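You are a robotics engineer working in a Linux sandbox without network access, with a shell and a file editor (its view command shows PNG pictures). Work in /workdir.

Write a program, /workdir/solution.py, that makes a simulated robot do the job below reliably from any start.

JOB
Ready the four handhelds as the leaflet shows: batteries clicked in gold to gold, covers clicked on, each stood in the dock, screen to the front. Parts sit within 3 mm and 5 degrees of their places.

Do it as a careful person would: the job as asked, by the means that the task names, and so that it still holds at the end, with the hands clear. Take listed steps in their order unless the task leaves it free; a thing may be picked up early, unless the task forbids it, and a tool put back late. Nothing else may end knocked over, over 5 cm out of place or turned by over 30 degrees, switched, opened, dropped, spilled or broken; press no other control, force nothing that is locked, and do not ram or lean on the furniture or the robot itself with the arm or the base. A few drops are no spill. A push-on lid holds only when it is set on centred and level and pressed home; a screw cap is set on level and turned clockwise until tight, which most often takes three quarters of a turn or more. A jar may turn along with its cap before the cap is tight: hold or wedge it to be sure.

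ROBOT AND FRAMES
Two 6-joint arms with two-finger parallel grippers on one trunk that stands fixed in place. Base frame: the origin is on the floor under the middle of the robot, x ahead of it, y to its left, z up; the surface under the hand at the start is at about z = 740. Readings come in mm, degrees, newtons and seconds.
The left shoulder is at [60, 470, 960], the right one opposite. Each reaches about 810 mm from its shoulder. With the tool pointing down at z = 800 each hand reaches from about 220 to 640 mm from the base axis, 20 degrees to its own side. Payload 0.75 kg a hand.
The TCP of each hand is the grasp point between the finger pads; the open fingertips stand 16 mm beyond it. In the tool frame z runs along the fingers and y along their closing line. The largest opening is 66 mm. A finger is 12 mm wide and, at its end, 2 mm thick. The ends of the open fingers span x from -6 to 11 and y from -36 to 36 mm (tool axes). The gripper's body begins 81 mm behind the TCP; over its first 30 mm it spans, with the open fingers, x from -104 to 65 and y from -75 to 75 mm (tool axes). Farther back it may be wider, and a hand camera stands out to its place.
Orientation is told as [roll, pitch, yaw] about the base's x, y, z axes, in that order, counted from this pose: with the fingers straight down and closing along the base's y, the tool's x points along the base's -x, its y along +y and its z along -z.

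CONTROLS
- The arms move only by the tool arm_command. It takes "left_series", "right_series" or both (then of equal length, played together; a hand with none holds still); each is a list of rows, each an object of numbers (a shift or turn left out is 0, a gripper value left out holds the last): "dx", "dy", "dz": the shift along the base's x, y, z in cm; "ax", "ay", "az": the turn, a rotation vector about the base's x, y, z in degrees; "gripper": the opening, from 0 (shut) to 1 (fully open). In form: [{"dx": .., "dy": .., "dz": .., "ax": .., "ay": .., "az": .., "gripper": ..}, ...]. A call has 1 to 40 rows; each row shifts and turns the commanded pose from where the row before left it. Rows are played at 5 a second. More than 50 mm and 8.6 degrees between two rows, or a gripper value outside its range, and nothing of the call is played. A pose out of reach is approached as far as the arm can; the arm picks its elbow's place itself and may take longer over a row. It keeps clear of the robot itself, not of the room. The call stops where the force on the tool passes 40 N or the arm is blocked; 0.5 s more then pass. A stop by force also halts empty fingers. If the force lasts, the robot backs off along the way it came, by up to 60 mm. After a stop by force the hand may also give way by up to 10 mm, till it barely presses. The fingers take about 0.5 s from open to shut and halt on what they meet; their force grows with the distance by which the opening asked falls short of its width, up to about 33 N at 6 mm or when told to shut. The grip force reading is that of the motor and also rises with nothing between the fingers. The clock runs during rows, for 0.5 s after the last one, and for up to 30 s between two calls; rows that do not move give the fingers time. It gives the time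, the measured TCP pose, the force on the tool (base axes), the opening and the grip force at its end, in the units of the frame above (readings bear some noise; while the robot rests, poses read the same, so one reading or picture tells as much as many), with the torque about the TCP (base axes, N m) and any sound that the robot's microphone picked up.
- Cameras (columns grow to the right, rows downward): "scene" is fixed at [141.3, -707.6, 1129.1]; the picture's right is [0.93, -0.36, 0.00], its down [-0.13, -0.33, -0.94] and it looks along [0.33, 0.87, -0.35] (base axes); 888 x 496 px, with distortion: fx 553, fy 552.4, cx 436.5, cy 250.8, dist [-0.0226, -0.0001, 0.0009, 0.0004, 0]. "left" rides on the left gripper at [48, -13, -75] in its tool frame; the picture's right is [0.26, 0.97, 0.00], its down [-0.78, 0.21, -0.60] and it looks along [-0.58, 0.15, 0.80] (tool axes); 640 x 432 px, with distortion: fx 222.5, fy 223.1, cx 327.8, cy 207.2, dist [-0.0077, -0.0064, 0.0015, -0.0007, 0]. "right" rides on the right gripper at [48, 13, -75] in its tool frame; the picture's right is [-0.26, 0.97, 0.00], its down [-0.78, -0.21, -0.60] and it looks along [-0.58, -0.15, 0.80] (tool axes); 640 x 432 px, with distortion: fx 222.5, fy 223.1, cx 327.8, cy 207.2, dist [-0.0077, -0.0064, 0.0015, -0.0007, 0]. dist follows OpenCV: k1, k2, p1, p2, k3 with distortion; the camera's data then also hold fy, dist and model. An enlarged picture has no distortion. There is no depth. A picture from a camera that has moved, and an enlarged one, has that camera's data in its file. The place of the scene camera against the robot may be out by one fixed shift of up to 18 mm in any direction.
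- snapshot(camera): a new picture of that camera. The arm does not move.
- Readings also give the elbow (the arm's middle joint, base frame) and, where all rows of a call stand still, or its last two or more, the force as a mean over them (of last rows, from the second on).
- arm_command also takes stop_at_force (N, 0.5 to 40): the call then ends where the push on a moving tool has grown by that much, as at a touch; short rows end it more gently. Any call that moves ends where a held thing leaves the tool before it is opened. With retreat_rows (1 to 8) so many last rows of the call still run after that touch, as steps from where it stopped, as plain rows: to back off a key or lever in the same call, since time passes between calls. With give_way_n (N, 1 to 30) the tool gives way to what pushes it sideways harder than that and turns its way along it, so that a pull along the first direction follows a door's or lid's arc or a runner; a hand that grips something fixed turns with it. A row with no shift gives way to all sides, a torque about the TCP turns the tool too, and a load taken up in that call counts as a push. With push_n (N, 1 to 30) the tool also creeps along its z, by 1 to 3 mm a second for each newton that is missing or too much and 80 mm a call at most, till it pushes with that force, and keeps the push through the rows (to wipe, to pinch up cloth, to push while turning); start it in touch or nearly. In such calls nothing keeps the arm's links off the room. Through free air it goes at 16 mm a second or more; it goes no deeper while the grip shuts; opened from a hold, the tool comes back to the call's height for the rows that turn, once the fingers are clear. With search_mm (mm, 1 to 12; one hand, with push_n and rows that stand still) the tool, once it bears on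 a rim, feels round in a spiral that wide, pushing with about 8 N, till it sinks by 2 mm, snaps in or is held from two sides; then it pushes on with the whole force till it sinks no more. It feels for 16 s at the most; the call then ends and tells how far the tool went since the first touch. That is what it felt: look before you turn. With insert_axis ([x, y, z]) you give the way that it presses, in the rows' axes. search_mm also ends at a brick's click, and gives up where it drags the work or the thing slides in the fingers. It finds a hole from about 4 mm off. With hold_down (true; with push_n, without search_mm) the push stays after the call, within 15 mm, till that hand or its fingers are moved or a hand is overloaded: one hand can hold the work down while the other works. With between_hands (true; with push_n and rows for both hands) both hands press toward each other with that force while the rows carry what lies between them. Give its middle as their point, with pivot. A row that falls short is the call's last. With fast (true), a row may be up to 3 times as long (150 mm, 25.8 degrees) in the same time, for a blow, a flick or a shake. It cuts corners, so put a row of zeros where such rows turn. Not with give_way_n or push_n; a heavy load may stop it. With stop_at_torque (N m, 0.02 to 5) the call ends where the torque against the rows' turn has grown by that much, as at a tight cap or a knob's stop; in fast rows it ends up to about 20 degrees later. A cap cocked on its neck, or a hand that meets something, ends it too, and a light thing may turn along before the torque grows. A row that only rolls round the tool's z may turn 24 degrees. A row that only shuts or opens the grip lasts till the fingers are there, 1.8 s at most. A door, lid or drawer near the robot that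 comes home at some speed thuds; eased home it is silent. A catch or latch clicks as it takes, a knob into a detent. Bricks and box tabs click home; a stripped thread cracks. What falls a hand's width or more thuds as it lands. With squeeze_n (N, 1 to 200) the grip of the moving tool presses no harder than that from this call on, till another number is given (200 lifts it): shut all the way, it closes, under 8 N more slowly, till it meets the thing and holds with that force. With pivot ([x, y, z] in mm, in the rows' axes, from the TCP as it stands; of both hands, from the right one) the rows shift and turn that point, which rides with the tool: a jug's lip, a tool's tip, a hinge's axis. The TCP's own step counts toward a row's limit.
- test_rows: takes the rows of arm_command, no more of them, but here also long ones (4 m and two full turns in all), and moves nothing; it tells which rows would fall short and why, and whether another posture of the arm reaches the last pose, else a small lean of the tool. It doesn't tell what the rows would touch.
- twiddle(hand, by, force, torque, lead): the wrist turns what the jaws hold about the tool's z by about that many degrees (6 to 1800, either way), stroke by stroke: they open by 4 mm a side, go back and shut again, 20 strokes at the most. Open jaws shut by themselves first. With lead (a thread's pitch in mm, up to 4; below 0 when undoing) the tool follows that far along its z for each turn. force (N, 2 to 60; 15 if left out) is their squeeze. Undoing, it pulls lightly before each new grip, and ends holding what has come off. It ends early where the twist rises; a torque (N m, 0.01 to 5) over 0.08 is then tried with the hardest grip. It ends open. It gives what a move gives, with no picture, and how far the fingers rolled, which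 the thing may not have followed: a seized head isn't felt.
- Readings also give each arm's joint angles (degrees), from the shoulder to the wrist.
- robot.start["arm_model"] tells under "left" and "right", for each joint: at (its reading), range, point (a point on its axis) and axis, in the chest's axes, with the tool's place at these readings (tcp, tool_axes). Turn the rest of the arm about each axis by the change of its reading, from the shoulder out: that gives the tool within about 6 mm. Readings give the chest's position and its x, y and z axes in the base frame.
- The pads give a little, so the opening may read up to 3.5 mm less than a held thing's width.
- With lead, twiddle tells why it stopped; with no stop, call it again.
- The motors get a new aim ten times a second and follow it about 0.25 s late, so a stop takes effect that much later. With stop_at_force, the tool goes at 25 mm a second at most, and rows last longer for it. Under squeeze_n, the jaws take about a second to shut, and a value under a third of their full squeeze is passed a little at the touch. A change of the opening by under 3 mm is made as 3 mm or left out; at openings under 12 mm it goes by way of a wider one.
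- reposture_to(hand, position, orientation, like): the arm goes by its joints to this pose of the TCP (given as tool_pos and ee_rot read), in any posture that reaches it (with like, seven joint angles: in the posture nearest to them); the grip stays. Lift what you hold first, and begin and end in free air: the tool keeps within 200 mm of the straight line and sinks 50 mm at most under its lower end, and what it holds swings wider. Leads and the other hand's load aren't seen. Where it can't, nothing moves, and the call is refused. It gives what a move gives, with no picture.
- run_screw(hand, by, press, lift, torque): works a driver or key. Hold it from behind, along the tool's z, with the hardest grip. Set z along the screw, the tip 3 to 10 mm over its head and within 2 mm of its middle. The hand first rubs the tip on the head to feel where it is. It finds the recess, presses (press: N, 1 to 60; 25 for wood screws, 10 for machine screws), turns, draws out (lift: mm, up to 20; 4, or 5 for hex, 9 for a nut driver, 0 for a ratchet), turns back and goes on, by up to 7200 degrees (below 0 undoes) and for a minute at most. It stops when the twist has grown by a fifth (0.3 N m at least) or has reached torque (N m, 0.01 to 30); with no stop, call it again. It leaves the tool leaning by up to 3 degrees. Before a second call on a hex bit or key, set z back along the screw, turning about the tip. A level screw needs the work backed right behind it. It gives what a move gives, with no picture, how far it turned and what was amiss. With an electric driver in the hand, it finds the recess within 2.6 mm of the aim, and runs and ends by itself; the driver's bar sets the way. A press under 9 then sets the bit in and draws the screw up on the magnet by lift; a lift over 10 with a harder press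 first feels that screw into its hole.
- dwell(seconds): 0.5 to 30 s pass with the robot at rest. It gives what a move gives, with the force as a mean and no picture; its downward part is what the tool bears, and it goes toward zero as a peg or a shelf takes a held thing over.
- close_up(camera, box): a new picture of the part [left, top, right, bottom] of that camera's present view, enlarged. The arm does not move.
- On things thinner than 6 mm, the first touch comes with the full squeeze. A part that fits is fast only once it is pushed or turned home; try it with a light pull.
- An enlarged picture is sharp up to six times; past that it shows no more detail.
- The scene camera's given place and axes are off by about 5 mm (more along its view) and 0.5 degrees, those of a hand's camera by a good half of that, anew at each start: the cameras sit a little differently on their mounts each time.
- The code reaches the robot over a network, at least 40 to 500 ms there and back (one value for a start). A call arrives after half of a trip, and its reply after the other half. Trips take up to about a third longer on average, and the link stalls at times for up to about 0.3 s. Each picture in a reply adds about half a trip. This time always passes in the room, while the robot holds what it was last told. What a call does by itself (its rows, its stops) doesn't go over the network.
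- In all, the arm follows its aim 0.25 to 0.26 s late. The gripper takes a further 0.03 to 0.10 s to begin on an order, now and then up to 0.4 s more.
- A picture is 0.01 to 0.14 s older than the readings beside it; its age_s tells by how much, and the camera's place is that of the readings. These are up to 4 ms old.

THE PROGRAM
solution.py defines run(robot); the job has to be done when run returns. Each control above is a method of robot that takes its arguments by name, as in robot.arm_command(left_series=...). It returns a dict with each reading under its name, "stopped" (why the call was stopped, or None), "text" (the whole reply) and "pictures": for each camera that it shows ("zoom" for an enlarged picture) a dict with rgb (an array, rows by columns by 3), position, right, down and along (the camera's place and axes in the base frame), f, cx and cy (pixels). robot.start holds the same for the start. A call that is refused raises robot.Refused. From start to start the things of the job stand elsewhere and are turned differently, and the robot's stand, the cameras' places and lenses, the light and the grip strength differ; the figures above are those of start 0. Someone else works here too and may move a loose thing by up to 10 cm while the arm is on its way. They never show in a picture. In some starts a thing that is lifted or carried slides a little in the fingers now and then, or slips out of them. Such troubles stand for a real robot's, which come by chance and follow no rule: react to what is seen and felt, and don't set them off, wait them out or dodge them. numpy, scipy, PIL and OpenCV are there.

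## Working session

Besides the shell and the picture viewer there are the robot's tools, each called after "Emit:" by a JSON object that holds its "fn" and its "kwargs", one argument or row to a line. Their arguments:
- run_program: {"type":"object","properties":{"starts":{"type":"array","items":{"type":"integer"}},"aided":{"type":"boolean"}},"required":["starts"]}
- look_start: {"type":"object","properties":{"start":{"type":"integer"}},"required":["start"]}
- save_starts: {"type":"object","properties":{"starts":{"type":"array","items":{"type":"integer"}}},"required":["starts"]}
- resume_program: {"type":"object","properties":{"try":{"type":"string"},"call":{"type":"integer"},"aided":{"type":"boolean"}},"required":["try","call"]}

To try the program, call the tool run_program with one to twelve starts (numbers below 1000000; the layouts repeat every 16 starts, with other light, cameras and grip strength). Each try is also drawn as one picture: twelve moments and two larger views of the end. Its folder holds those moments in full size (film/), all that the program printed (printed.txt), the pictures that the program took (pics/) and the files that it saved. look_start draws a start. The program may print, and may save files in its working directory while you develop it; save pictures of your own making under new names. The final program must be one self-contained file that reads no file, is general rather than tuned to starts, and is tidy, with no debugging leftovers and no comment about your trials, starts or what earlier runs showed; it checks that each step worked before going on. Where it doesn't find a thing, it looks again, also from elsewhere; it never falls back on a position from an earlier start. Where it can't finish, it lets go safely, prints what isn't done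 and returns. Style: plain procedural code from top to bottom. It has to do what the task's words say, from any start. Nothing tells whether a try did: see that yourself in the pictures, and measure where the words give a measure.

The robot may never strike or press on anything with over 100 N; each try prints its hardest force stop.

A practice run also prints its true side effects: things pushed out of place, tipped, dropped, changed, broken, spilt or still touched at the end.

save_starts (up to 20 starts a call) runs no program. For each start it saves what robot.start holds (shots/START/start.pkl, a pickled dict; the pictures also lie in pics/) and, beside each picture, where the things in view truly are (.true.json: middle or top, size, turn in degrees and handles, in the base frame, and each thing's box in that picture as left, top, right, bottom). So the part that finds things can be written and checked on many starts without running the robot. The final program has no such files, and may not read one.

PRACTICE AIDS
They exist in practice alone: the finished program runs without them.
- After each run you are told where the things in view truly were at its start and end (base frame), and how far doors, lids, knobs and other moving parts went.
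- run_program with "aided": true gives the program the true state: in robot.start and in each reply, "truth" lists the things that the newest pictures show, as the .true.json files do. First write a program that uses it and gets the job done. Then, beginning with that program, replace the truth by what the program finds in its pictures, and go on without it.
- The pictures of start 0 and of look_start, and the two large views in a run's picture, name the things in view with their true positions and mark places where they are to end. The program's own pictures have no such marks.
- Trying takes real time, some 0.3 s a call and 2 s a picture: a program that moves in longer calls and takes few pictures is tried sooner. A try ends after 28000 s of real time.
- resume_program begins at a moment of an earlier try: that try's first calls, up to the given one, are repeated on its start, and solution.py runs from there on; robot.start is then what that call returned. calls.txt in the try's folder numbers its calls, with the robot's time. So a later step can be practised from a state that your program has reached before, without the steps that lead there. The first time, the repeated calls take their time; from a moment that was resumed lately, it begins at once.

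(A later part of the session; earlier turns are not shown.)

View /tmp/m_scene0.png

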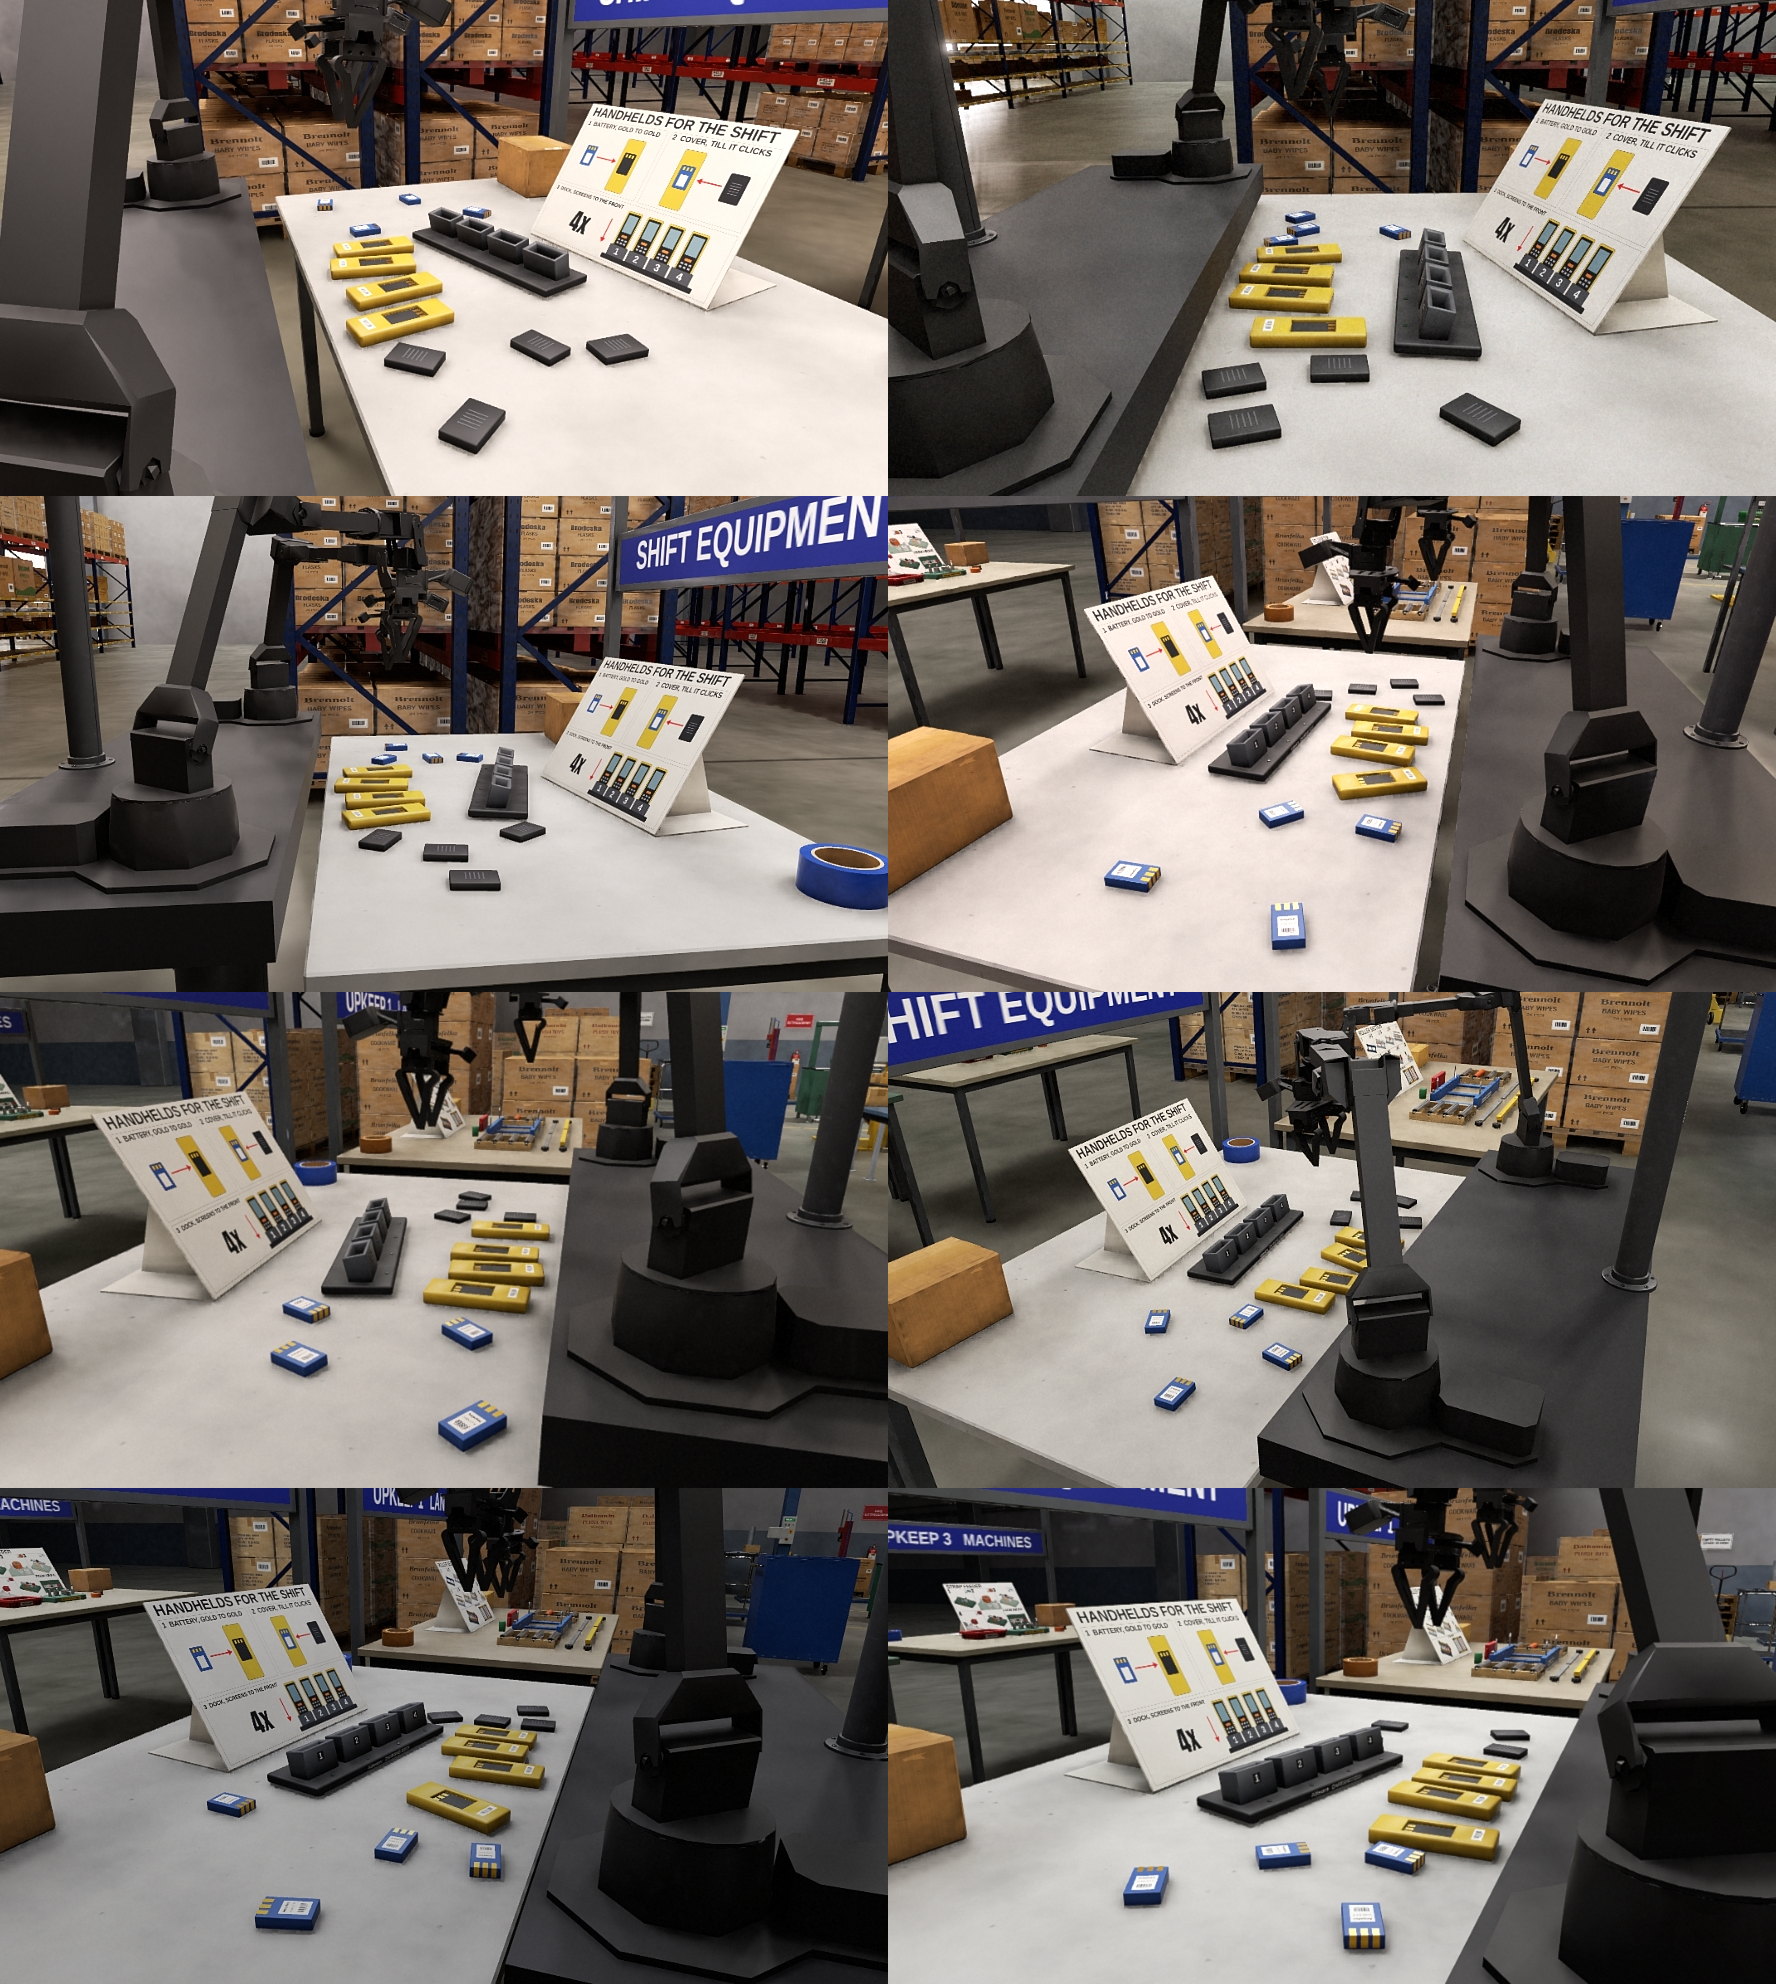

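View /tmp/m_scene1.png

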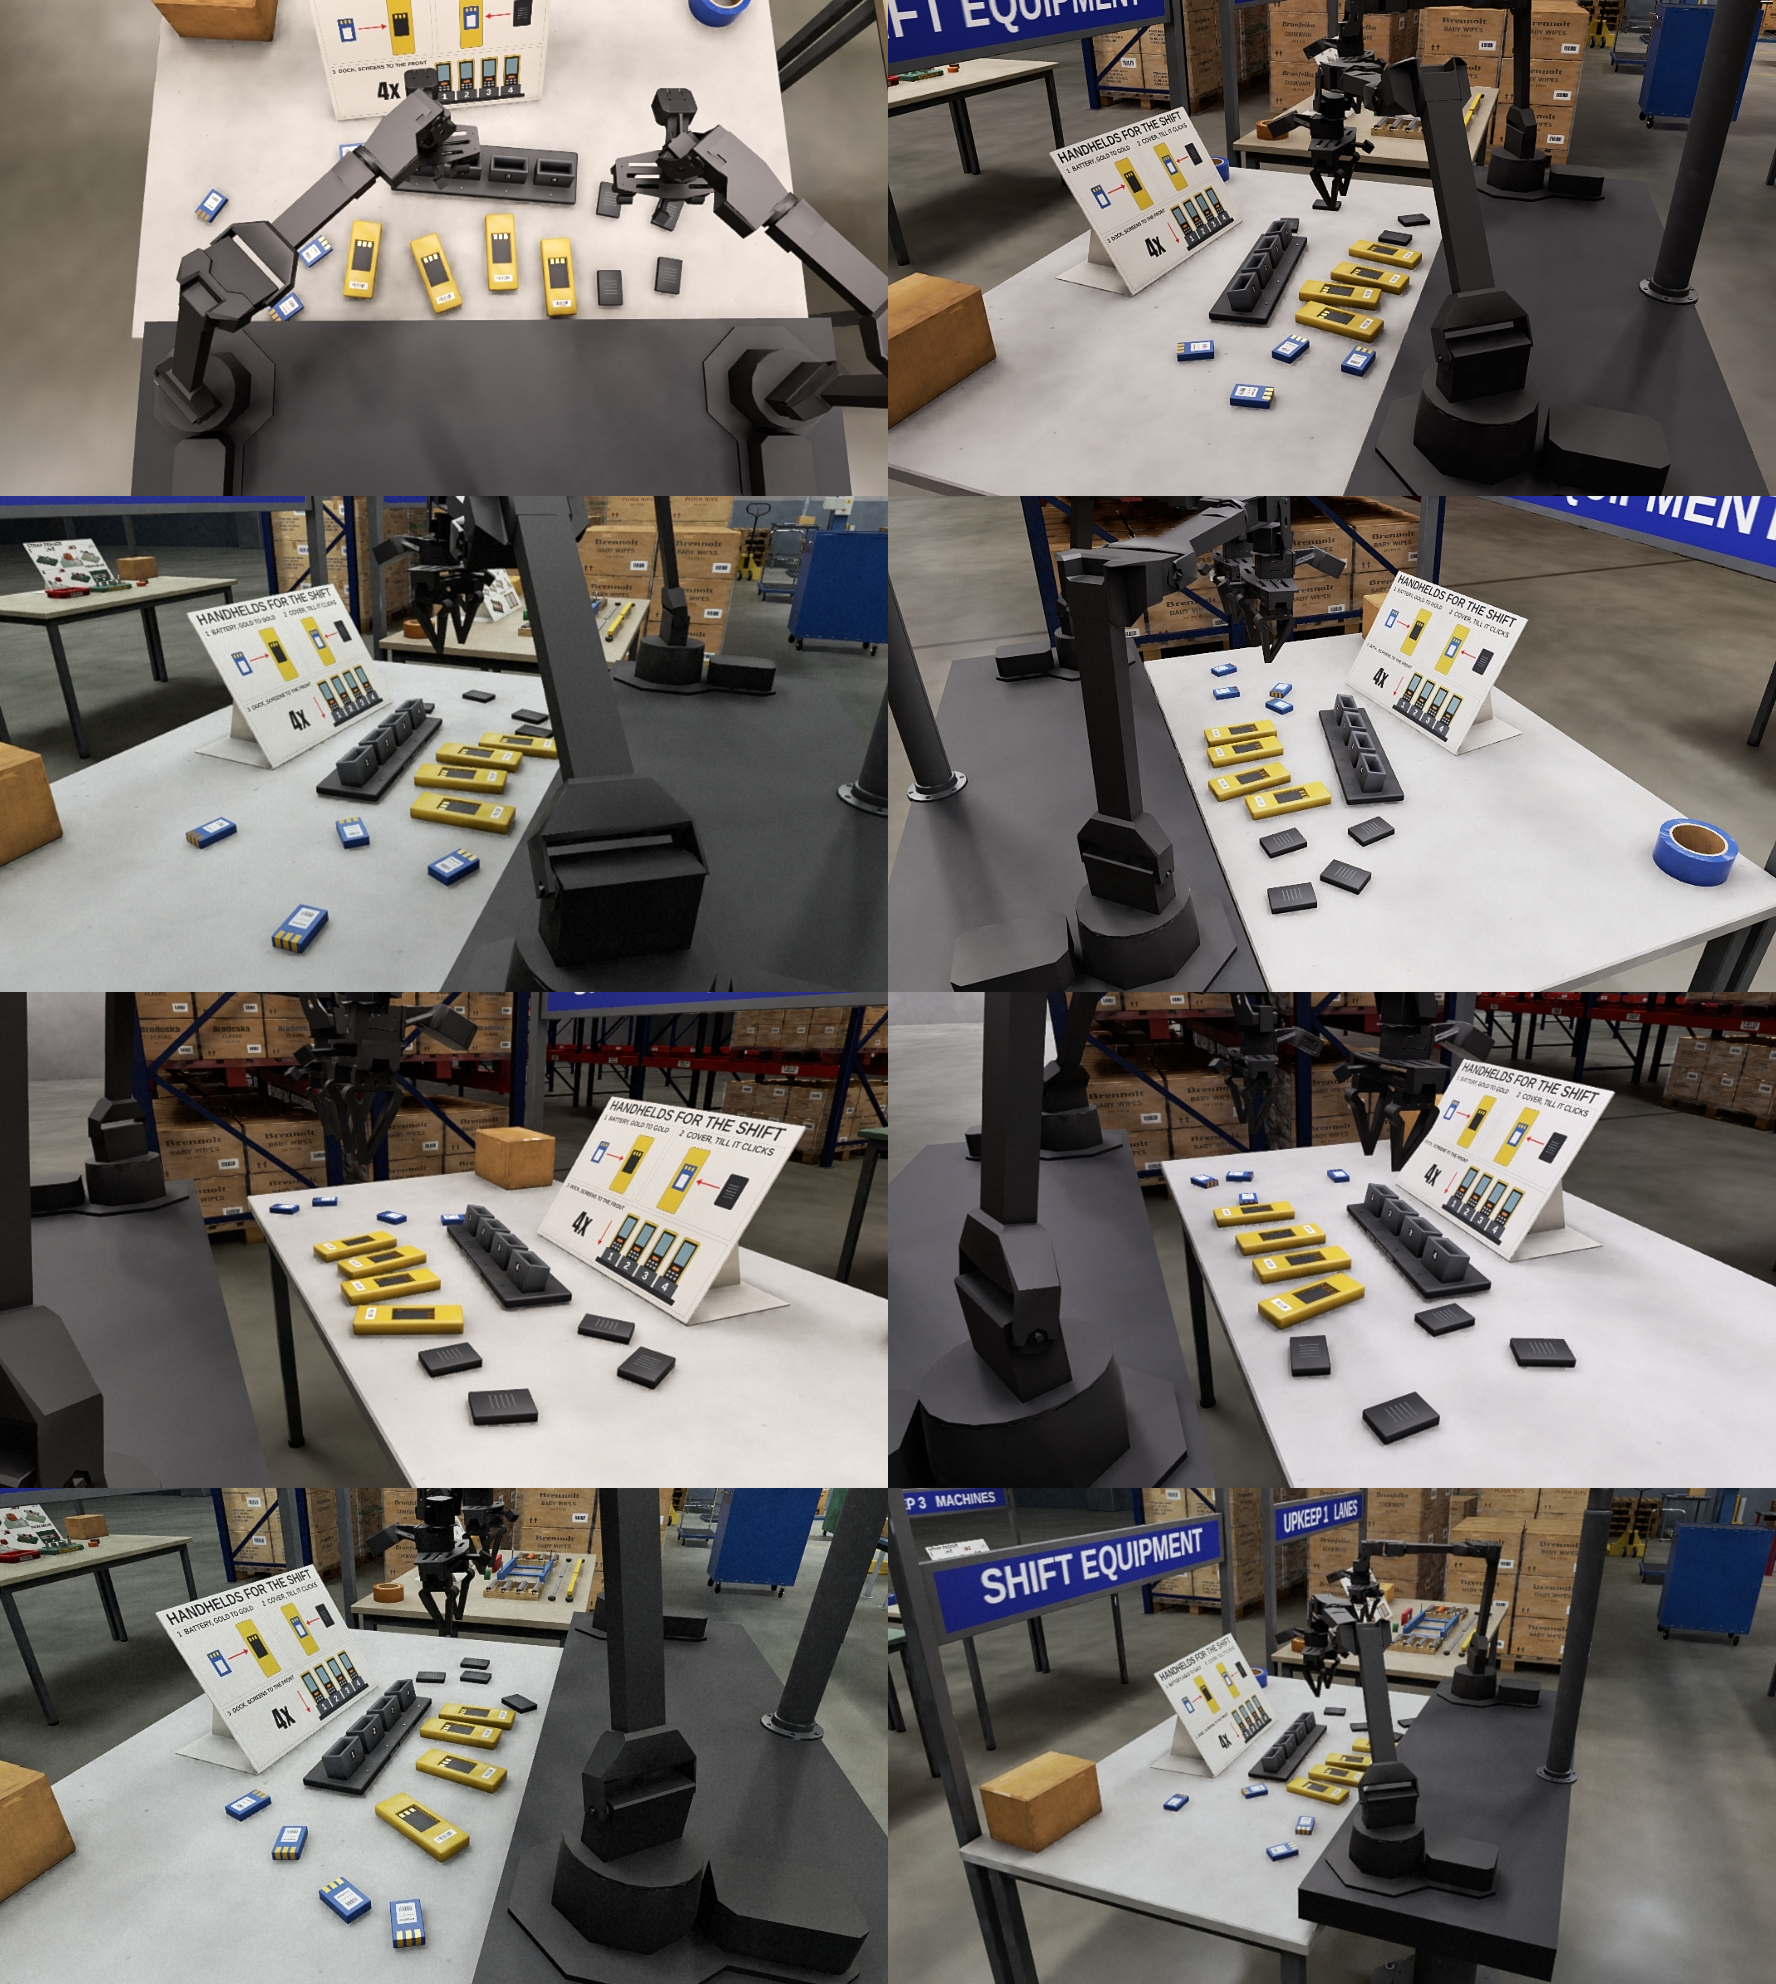

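```bash
cd /workdir; cat > solution.py <<'E'
def run(robot):
    for cam,box in [("scene",[520,90,810,310]),("scene",[320,220,470,360]),("scene",[400,190,600,310]),("scene",[370,320,520,460]),("scene",[300,185,420,245]),
        ("left",[180,0,400,180]),("left",[220,160,370,250]),("left",[380,120,560,200]),("right",[200,90,400,200])]:
        r=robot.close_up(camera=cam,box=box)
        print(r["text"]); print({k:{a:(b if a!='rgb' else b.shape) for a,b in v.items()} for k,v in r['pictures'].items()})
    print(robot.start.get("truth"))
    print([a for a in dir(robot) if not a.startswith('_')])
E
```

```text
(no output)
```

Emit:
{"fn": "run_program", "kwargs": {
  "starts": [0],
  "aided": true
}}

```text
start 0: the program ran to its end; ended at 4 s after 9 calls; force stops 0; side effects: none; picture: runs/002_start0/film.png
truly, at the start (base frame, mm): charging dock middle [588.0, 170.0, 771.0], turned 107.0 degrees; handheld middle [389.0, 276.0, 750.0], turned -90.0 degrees; handheld middle [365.0, 189.0, 750.0], turned -98.0 degrees; handheld middle [373.0, 78.0, 750.0], turned -81.0 degrees; handheld middle [351.0, -26.0, 750.0], turned -80.0 degrees; battery middle [681.0, 438.0, 747.0], turned -147.0 degrees; battery cover middle [340.0, -123.0, 746.0], turned 48.0 degrees; battery middle [568.0, 600.0, 747.0], turned 7.0 degrees; battery cover middle [356.0, -265.0, 746.0], turned -53.0 degrees; battery middle [402.0, 398.0, 747.0], turned -84.0 degrees; battery cover middle [504.0, -151.0, 746.0], turned -159.0 degrees; battery middle [356.0, 622.0, 747.0], turned 168.0 degrees; battery cover middle [598.0, -190.0, 746.0], turned -91.0 degrees
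truly, at the end (base frame, mm): charging dock middle [588.0, 170.0, 771.0], turned 107.0 degrees; handheld middle [389.0, 276.0, 750.0], turned -90.0 degrees; handheld middle [365.0, 189.0, 750.0], turned -98.0 degrees; handheld middle [373.0, 78.0, 750.0], turned -81.0 degrees; handheld middle [351.0, -26.0, 750.0], turned -80.0 degrees; battery middle [681.0, 438.0, 747.0], turned -147.0 degrees; battery cover middle [340.0, -123.0, 746.0], turned 48.0 degrees; battery middle [568.0, 600.0, 747.0], turned 7.0 degrees; battery cover middle [356.0, -265.0, 746.0], turned -53.0 degrees; battery middle [402.0, 398.0, 747.0], turned -84.0 degrees; battery cover middle [504.0, -151.0, 746.0], turned -159.0 degrees; battery middle [356.0, 622.0, 747.0], turned 168.0 degrees; battery cover middle [598.0, -190.0, 746.0], turned -91.0 degrees
': 0.045, 'rgb': (435, 640, 3)}}
3.45 times; it has an f, cx and cy of its own
{'zoom': {'position': array([ 295.2,  226. , 1116.4]), 'right': array([-0.2546,  0.9669,  0.0161]), 'down': array([0.7863, 0.1973, 0.5855]), 'along': array([ 0.5629,  0.1617, -0.8105]), 'f': 766.7, 'cx': -180.1, 'cy': 384.1, 'age_s': 0.046, 'rgb': (435, 640, 3)}}
3.18 times; it has an f, cx and cy of its own
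{'zoom': {'position': array([ 233.9,  -45.9, 1123.7]), 'right': array([ 0.2466,  0.969 , -0.0176]), 'down': array([ 0.7857, -0.1892,  0.589 ]), 'along': array([ 0.5673, -0.1591, -0.808 ]), 'f': 707.3, 'cx': 408.9, 'cy': 416.5, 'age_s': 0.045, 'rgb': (435, 640, 3)}}
[{'name': 'charging dock', 'centre': [588.0, 170.0, 771.0], 'size': [364.0, 106.0, 63.0], 'yaw': 107.0, 'tilt': 0, 'foot_top_z': [740.0, 803.0]}, {'name': 'handheld', 'centre': [389.0, 276.0, 750.0], 'size': [56.0, 148.0, 20.0], 'yaw': -90.0, 'tilt': 0, 'foot_top_z': [740.0, 760.0]}, {'name': 'handheld', 'centre': [365.0, 189.0, 750.0], 'size': [56.0, 148.0, 20.0], 'yaw': -98.0, 'tilt': 0, 'foot_top_z': [740.0, 760.0]}, {'name': 'handheld', 'centre': [373.0, 78.0, 750.0], 'size': [56.0, 148.0, 20.0], 'yaw': -81.0, 'tilt': 0, 'foot_top_z': [740.0, 760.0]}, {'name': 'handheld', 'centre': [351.0, -26.0, 750.0], 'size': [56.0, 148.0, 20.0], 'yaw': -80.0, 'tilt': 0, 'foot_top_z': [740.0, 760.0]}, {'name': 'battery', 'centre': [681.0, 438.0, 747.0], 'size': [36.0, 58.0, 14.0], 'yaw': -147.0, 'tilt': 0, 'foot_top_z': [740.0, 754.0]}, {'name': 'battery cover', 'centre': [340.0, -123.0, 746.0], 'size': [45.0, 67.0, 13.0], 'yaw': 48.0, 'tilt': 0, 'foot_top_z': [740.0, 753.0]}, {'name': 'battery', 'centre': [568.0, 600.0, 747.0], 'size': [36.0, 58.0, 14.0], 'yaw': 7.0, 'tilt': 0, 'foot_top_z': [740.0, 754.0]}, {'name': 'battery cover', 'centre': [356.0, -265.0, 746.0], 'size': [45.0, 67.0, 13.0], 'yaw': -53.0, 'tilt': 0, 'foot_top_z': [740.0, 753.0]}, {'name': 'battery', 'centre': [402.0, 398.0, 747.0], 'size': [36.0, 58.0, 14.0], 'yaw': -84.0, 'tilt': 0, 'foot_top_z': [740.0, 754.0]}, {'name': 'battery cover', 'centre': [504.0, -151.0, 746.0], 'size': [45.0, 67.0, 13.0], 'yaw': -159.0, 'tilt': 0, 'foot_top_z': [740.0, 753.0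]}, {'name': 'battery', 'centre': [356.0, 622.0, 747.0], 'size': [36.0, 58.0, 14.0], 'yaw': 168.0, 'tilt': 0, 'foot_top_z': [740.0, 754.0]}, {'name': 'battery cover', 'centre': [598.0, -190.0, 746.0], 'size': [45.0, 67.0, 13.0], 'yaw': -91.0, 'tilt': 0, 'foot_top_z': [740.0, 753.0]}]
['Refused', 'start']
```

```bash
cd /workdir; ls -R runs/002_start0; cat runs/002_start0/calls.txt; python3 -c "
from PIL import Image
import glob
fs=sorted(glob.glob('runs/002_start0/pics/*zoom*.png'))
print([Image.open(f).size for f in fs])
im=Image.new('RGB',(888*2,600*3))
for i,f in enumerate(fs[:6]): im.paste(Image.open(f),((i%2)*888,(i//2)*600))
im.save('/tmp/m.png')
"
```

```text
runs/002_start0:
calls.txt
film
film.png
pics
printed.txt
solution.py

runs/002_start0/film:
00_0s.png
01_0s.png
02_0s.png
03_0s.png
04_0s.png
05_0s.png
06_4s.png
07_4s.png
08_4s.png
09_4s.png
10_4s.png
11_4s.png

runs/002_start0/pics:
000_left.json
000_left.png
000_right.json
000_right.png
000_scene.json
000_scene.png
001_zoom.json
001_zoom.png
002_zoom.json
002_zoom.png
003_zoom.json
003_zoom.png
004_zoom.json
004_zoom.png
005_zoom.json
005_zoom.png
006_zoom.json
006_zoom.png
007_zoom.json
007_zoom.png
008_zoom.json
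008_zoom.png
009_zoom.json
009_zoom.png
1 0.2 s close_up
2 0.6 s close_up
3 1.0 s close_up
4 1.4 s close_up
5 1.8 s close_up
6 2.2 s close_up
7 2.6 s close_up
8 3.0 s close_up
9 3.4 s close_up
[(888, 498), (888, 498), (888, 498), (888, 498), (888, 498), (640, 435), (640, 435), (640, 435), (640, 435)]
```

View /tmp/m.png

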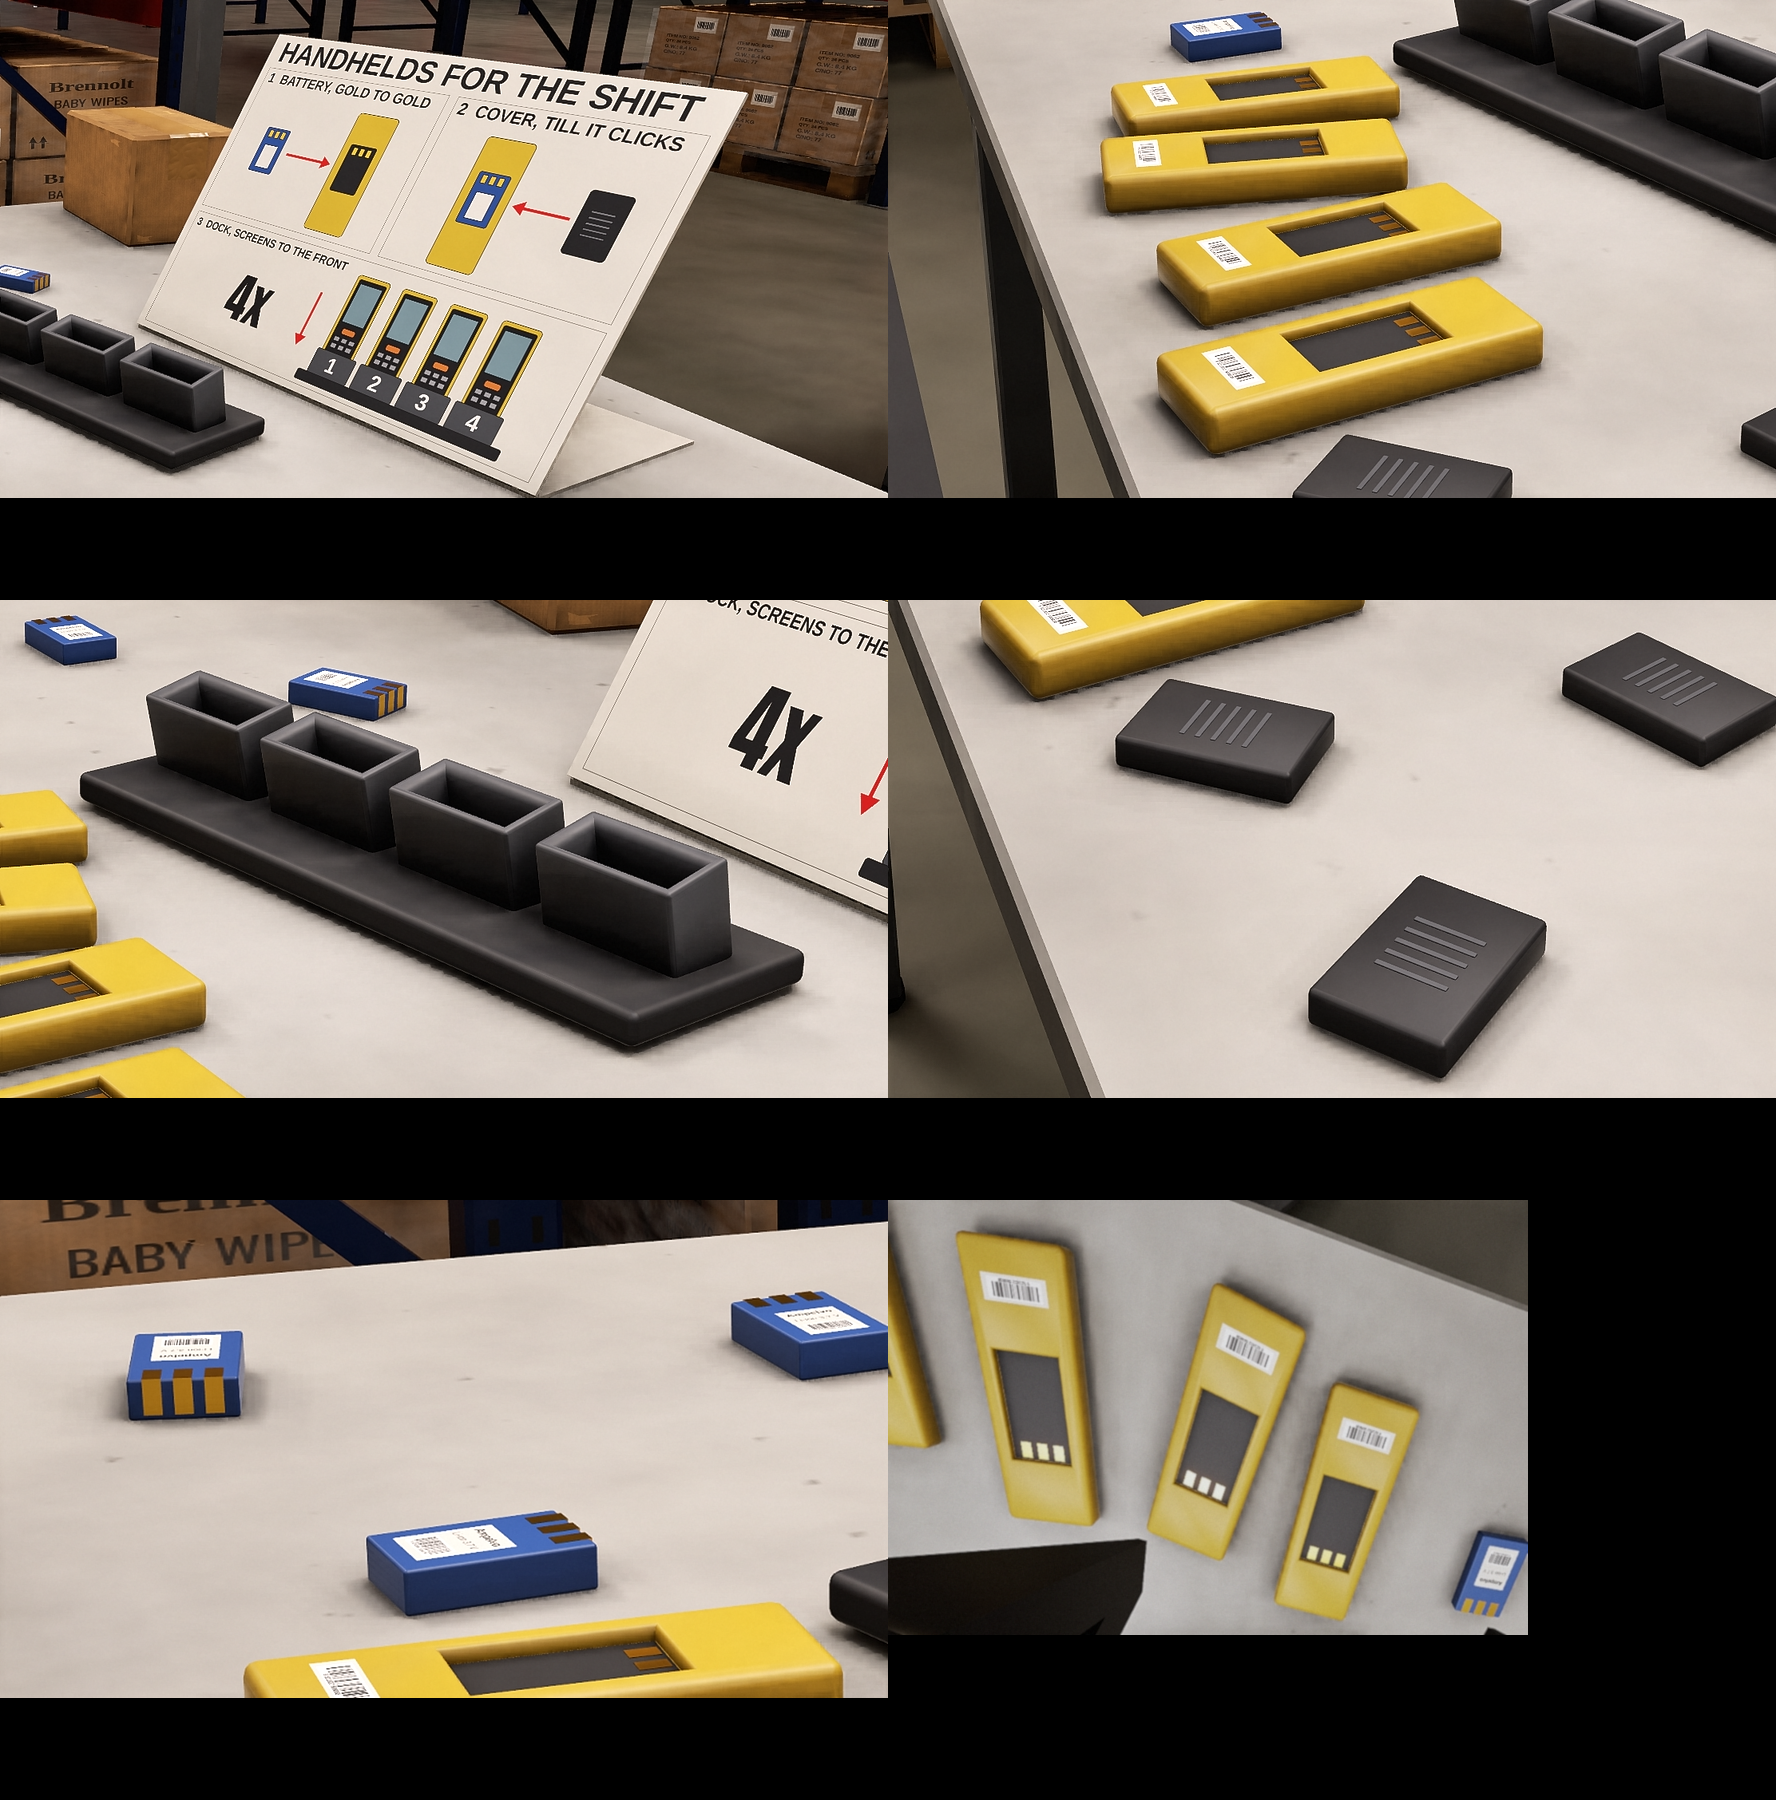

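View /workdir/runs/002_start0/film.png

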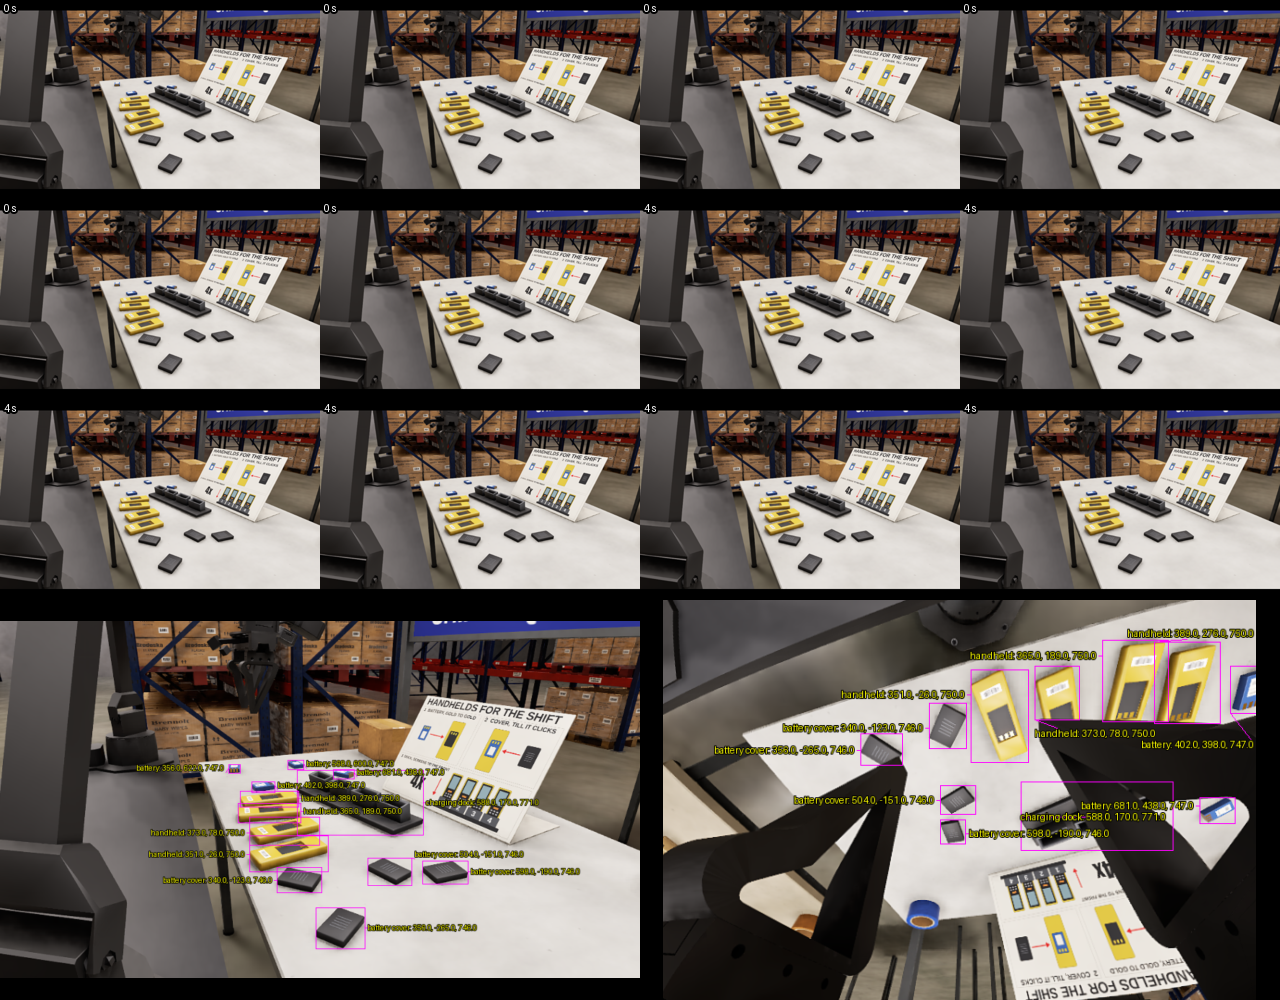

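```bash
cd /workdir; cat > solution.py <<'E'
import time, os, numpy as np
def run(robot):
    print(os.getcwd(), os.listdir('.'))
    def show(tag,r,t):
        print(tag, 'wall %.2f'%(time.time()-t), r['time'], r['stopped'], r['left_tool_pos'], r['left_ee_rot'], r['left_force'], r['left_joint angles'], list(r.get('pictures',{})))
    t=time.time(); r=robot.arm_command(left_series=[{"dz":-2.0,"dx":0,"dy":-1}]*5); show('down',r,t); print(r['text']); print(r.keys())
    for i in range(8):
        t=time.time(); r=robot.arm_command(left_series=[{"dx":0.1}]); show('dx',r,t)
    for i in range(8):
        t=time.time(); r=robot.arm_command(left_series=[{"dx":-0.1}]); show('-dx',r,t)
    t=time.time(); r=robot.dwell(seconds=1); show('dwell',r,t)
    t=time.time(); r=robot.test_rows(left_series=[{"dx":30,"dy":-30}]); print(r)
    t=time.time(); r=robot.test_rows(left_series=[{"az":170}]); print(r)
    t=time.time(); r=robot.reposture_to(hand="left",position=[380,200,900],orientation=[0,0,0]); show('repost',r,t); print(r['text'])
    t=time.time(); r=robot.reposture_to(hand="left",position=[385,200,900],orientation=[0,0,0]); show('repost',r,t)
    t=time.time(); r=robot.reposture_to(hand="left",position=[385,200,900],orientation=[10,-20,30]); show('repost',r,t)
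    t=time.time(); r=robot.snapshot(camera="left"); print(time.time()-t, r['text'], r.keys())
    t=time.time(); r=robot.close_up(camera="left",box=[200,100,400,250]); print(time.time()-t, r['text'], r.keys())
E
```

```text
(no output)
```

Emit:
{"fn": "run_program", "kwargs": {
  "starts": [1],
  "aided": true
}}

```text
start 1: the program ran to its end; ended at 21 s after 25 calls; force stops 0; side effects: none; picture: runs/003_start1/film.png
truly, at the start (base frame, mm): charging dock middle [492.0, -13.0, 771.0], turned -98.0 degrees; handheld middle [283.0, 168.0, 750.0], turned -82.0 degrees; handheld middle [268.0, 69.0, 750.0], turned -97.0 degrees; handheld middle [267.0, -26.0, 750.0], turned -99.0 degrees; handheld middle [310.0, -139.0, 750.0], turned -91.0 degrees; battery middle [468.0, 310.0, 747.0], turned -147.0 degrees; battery cover middle [229.0, -252.0, 746.0], turned -73.0 degrees; battery middle [244.0, 254.0, 747.0], turned 115.0 degrees; battery cover middle [252.0, -338.0, 746.0], turned -74.0 degrees; battery middle [284.0, 331.0, 747.0], turned 124.0 degrees; battery cover middle [348.0, -226.0, 746.0], turned -89.0 degrees; battery middle [274.0, 429.0, 747.0], turned -49.0 degrees; battery cover middle [487.0, -328.0, 746.0], turned 40.0 degrees; leaflet middle [731.0, 87.0, 873.0], turned -78.0 degrees
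truly, at the end (base frame, mm): charging dock middle [492.0, -13.0, 771.0], turned -98.0 degrees; handheld middle [283.0, 168.0, 750.0], turned -82.0 degrees; handheld middle [268.0, 69.0, 750.0], turned -97.0 degrees; handheld middle [267.0, -26.0, 750.0], turned -99.0 degrees; handheld middle [310.0, -139.0, 750.0], turned -91.0 degrees; battery middle [468.0, 310.0, 747.0], turned -147.0 degrees; battery cover middle [229.0, -252.0, 746.0], turned -73.0 degrees; battery middle [244.0, 254.0, 747.0], turned 115.0 degrees; battery cover middle [252.0, -338.0, 746.0], turned -74.0 degrees; battery middle [284.0, 331.0, 747.0], turned 124.0 degrees; battery cover middle [348.0, -226.0, 746.0], turned -89.0 degrees; battery middle [274.0, 429.0, 747.0], turned -49.0 degrees; battery cover middle [487.0, -328.0, 746.0], turned 40.0 degrees; leaflet middle [731.0, 87.0, 873.0], turned -78.0 degrees
': -147.0, 'tilt': 0, 'foot_top_z': [740.0, 754.0]}, {'name': 'battery cover', 'centre': [229.0, -252.0, 746.0], 'size': [45.0, 67.0, 13.0], 'yaw': -73.0, 'tilt': 0, 'foot_top_z': [740.0, 753.0]}, {'name': 'battery', 'centre': [244.0, 254.0, 747.0], 'size': [36.0, 58.0, 14.0], 'yaw': 115.0, 'tilt': 0, 'foot_top_z': [740.0, 754.0]}, {'name': 'battery cover', 'centre': [252.0, -338.0, 746.0], 'size': [45.0, 67.0, 13.0], 'yaw': -74.0, 'tilt': 0, 'foot_top_z': [740.0, 753.0]}, {'name': 'battery', 'centre': [284.0, 331.0, 747.0], 'size': [36.0, 58.0, 14.0], 'yaw': 124.0, 'tilt': 0, 'foot_top_z': [740.0, 754.0]}, {'name': 'battery cover', 'centre': [348.0, -226.0, 746.0], 'size': [45.0, 67.0, 13.0], 'yaw': -89.0, 'tilt': 0, 'foot_top_z': [740.0, 753.0]}, {'name': 'battery', 'centre': [274.0, 429.0, 747.0], 'size': [36.0, 58.0, 14.0], 'yaw': -49.0, 'tilt': 0, 'foot_top_z': [740.0, 754.0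]}, {'name': 'battery cover', 'centre': [487.0, -328.0, 746.0], 'size': [45.0, 67.0, 13.0], 'yaw': 40.0, 'tilt': 0, 'foot_top_z': [740.0, 753.0]}, {'name': 'leaflet', 'centre': [731.0, 87.0, 873.0], 'size': [420.0, 193.0, 265.0], 'yaw': -78.0, 'tilt': 0, 'foot_top_z': [740.0, 1005.0]}], 'pictures': {}}
repost wall 1.00 18.2 None [377.3, 200.1, 887.9] [1.2, 1.2, -0.1] [6.0, -5.8, -1.4] [40.5, 19.2, 0.0, 97.7, -0.1, 64.8, 40.4] []
time: 18.2
left_tool_pos: [377.3, 200.1, 887.9]
left_ee_rot: [1.2, 1.2, -0.1]
left_force: [6.0, -5.8, -1.4]
left_ft_torque: [0.05, 0.05, 0.12]
left_grip_width: 65.9
left_finger_force: 0.1
left_joint angles: [40.5, 19.2, 0.0, 97.7, -0.1, 64.8, 40.4]
left_elbow: [178.0, 369.0, 1224.0]
right_tool_pos: [307.0, -174.9, 1066.2]
right_ee_rot: [-0.7, 0.8, 0.3]
right_force: [-0.2, 0.2, 1.4]
right_ft_torque: [0.02, 0.02, 0.0]
right_grip_width: 65.9
right_finger_force: 0.1
right_joint angles: [50.0, 5.6, 0.0, 81.9, 0.2, 93.5, 49.6]
right_elbow: [116.9, -402.2, 1252.9]
chest position: [0.0, -0.1, 959.9]
chest axes: [[1.0, 0.0, 0.0], [0.0, 1.0, 0.0], [0.0, 0.0, 1.0]]
repost wall 0.51 19.1 None [378.0, 202.4, 888.4] [1.3, 1.3, -0.2] [-4.0, 2.2, -3.1] [40.2, 19.2, 0.0, 97.8, -0.1, 64.9, 40.0] []
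repost wall 0.88 20.5 None [381.3, 204.5, 892.5] [11.3, -19.3, 29.6] [-4.4, 6.1, 0.3] [49.4, 22.5, 0.0, 94.7, -21.8, 72.2, 89.3] []
1.226564645767212 taken dict_keys(['stopped', 'text', 'taken', 'truth', 'pictures'])
0.9450702667236328 2.89 times; it has an f, cx and cy of its own dict_keys(['stopped', 'text', '2.89 times; it has an f, cx and cy of its own', 'truth', 'pictures'])
```

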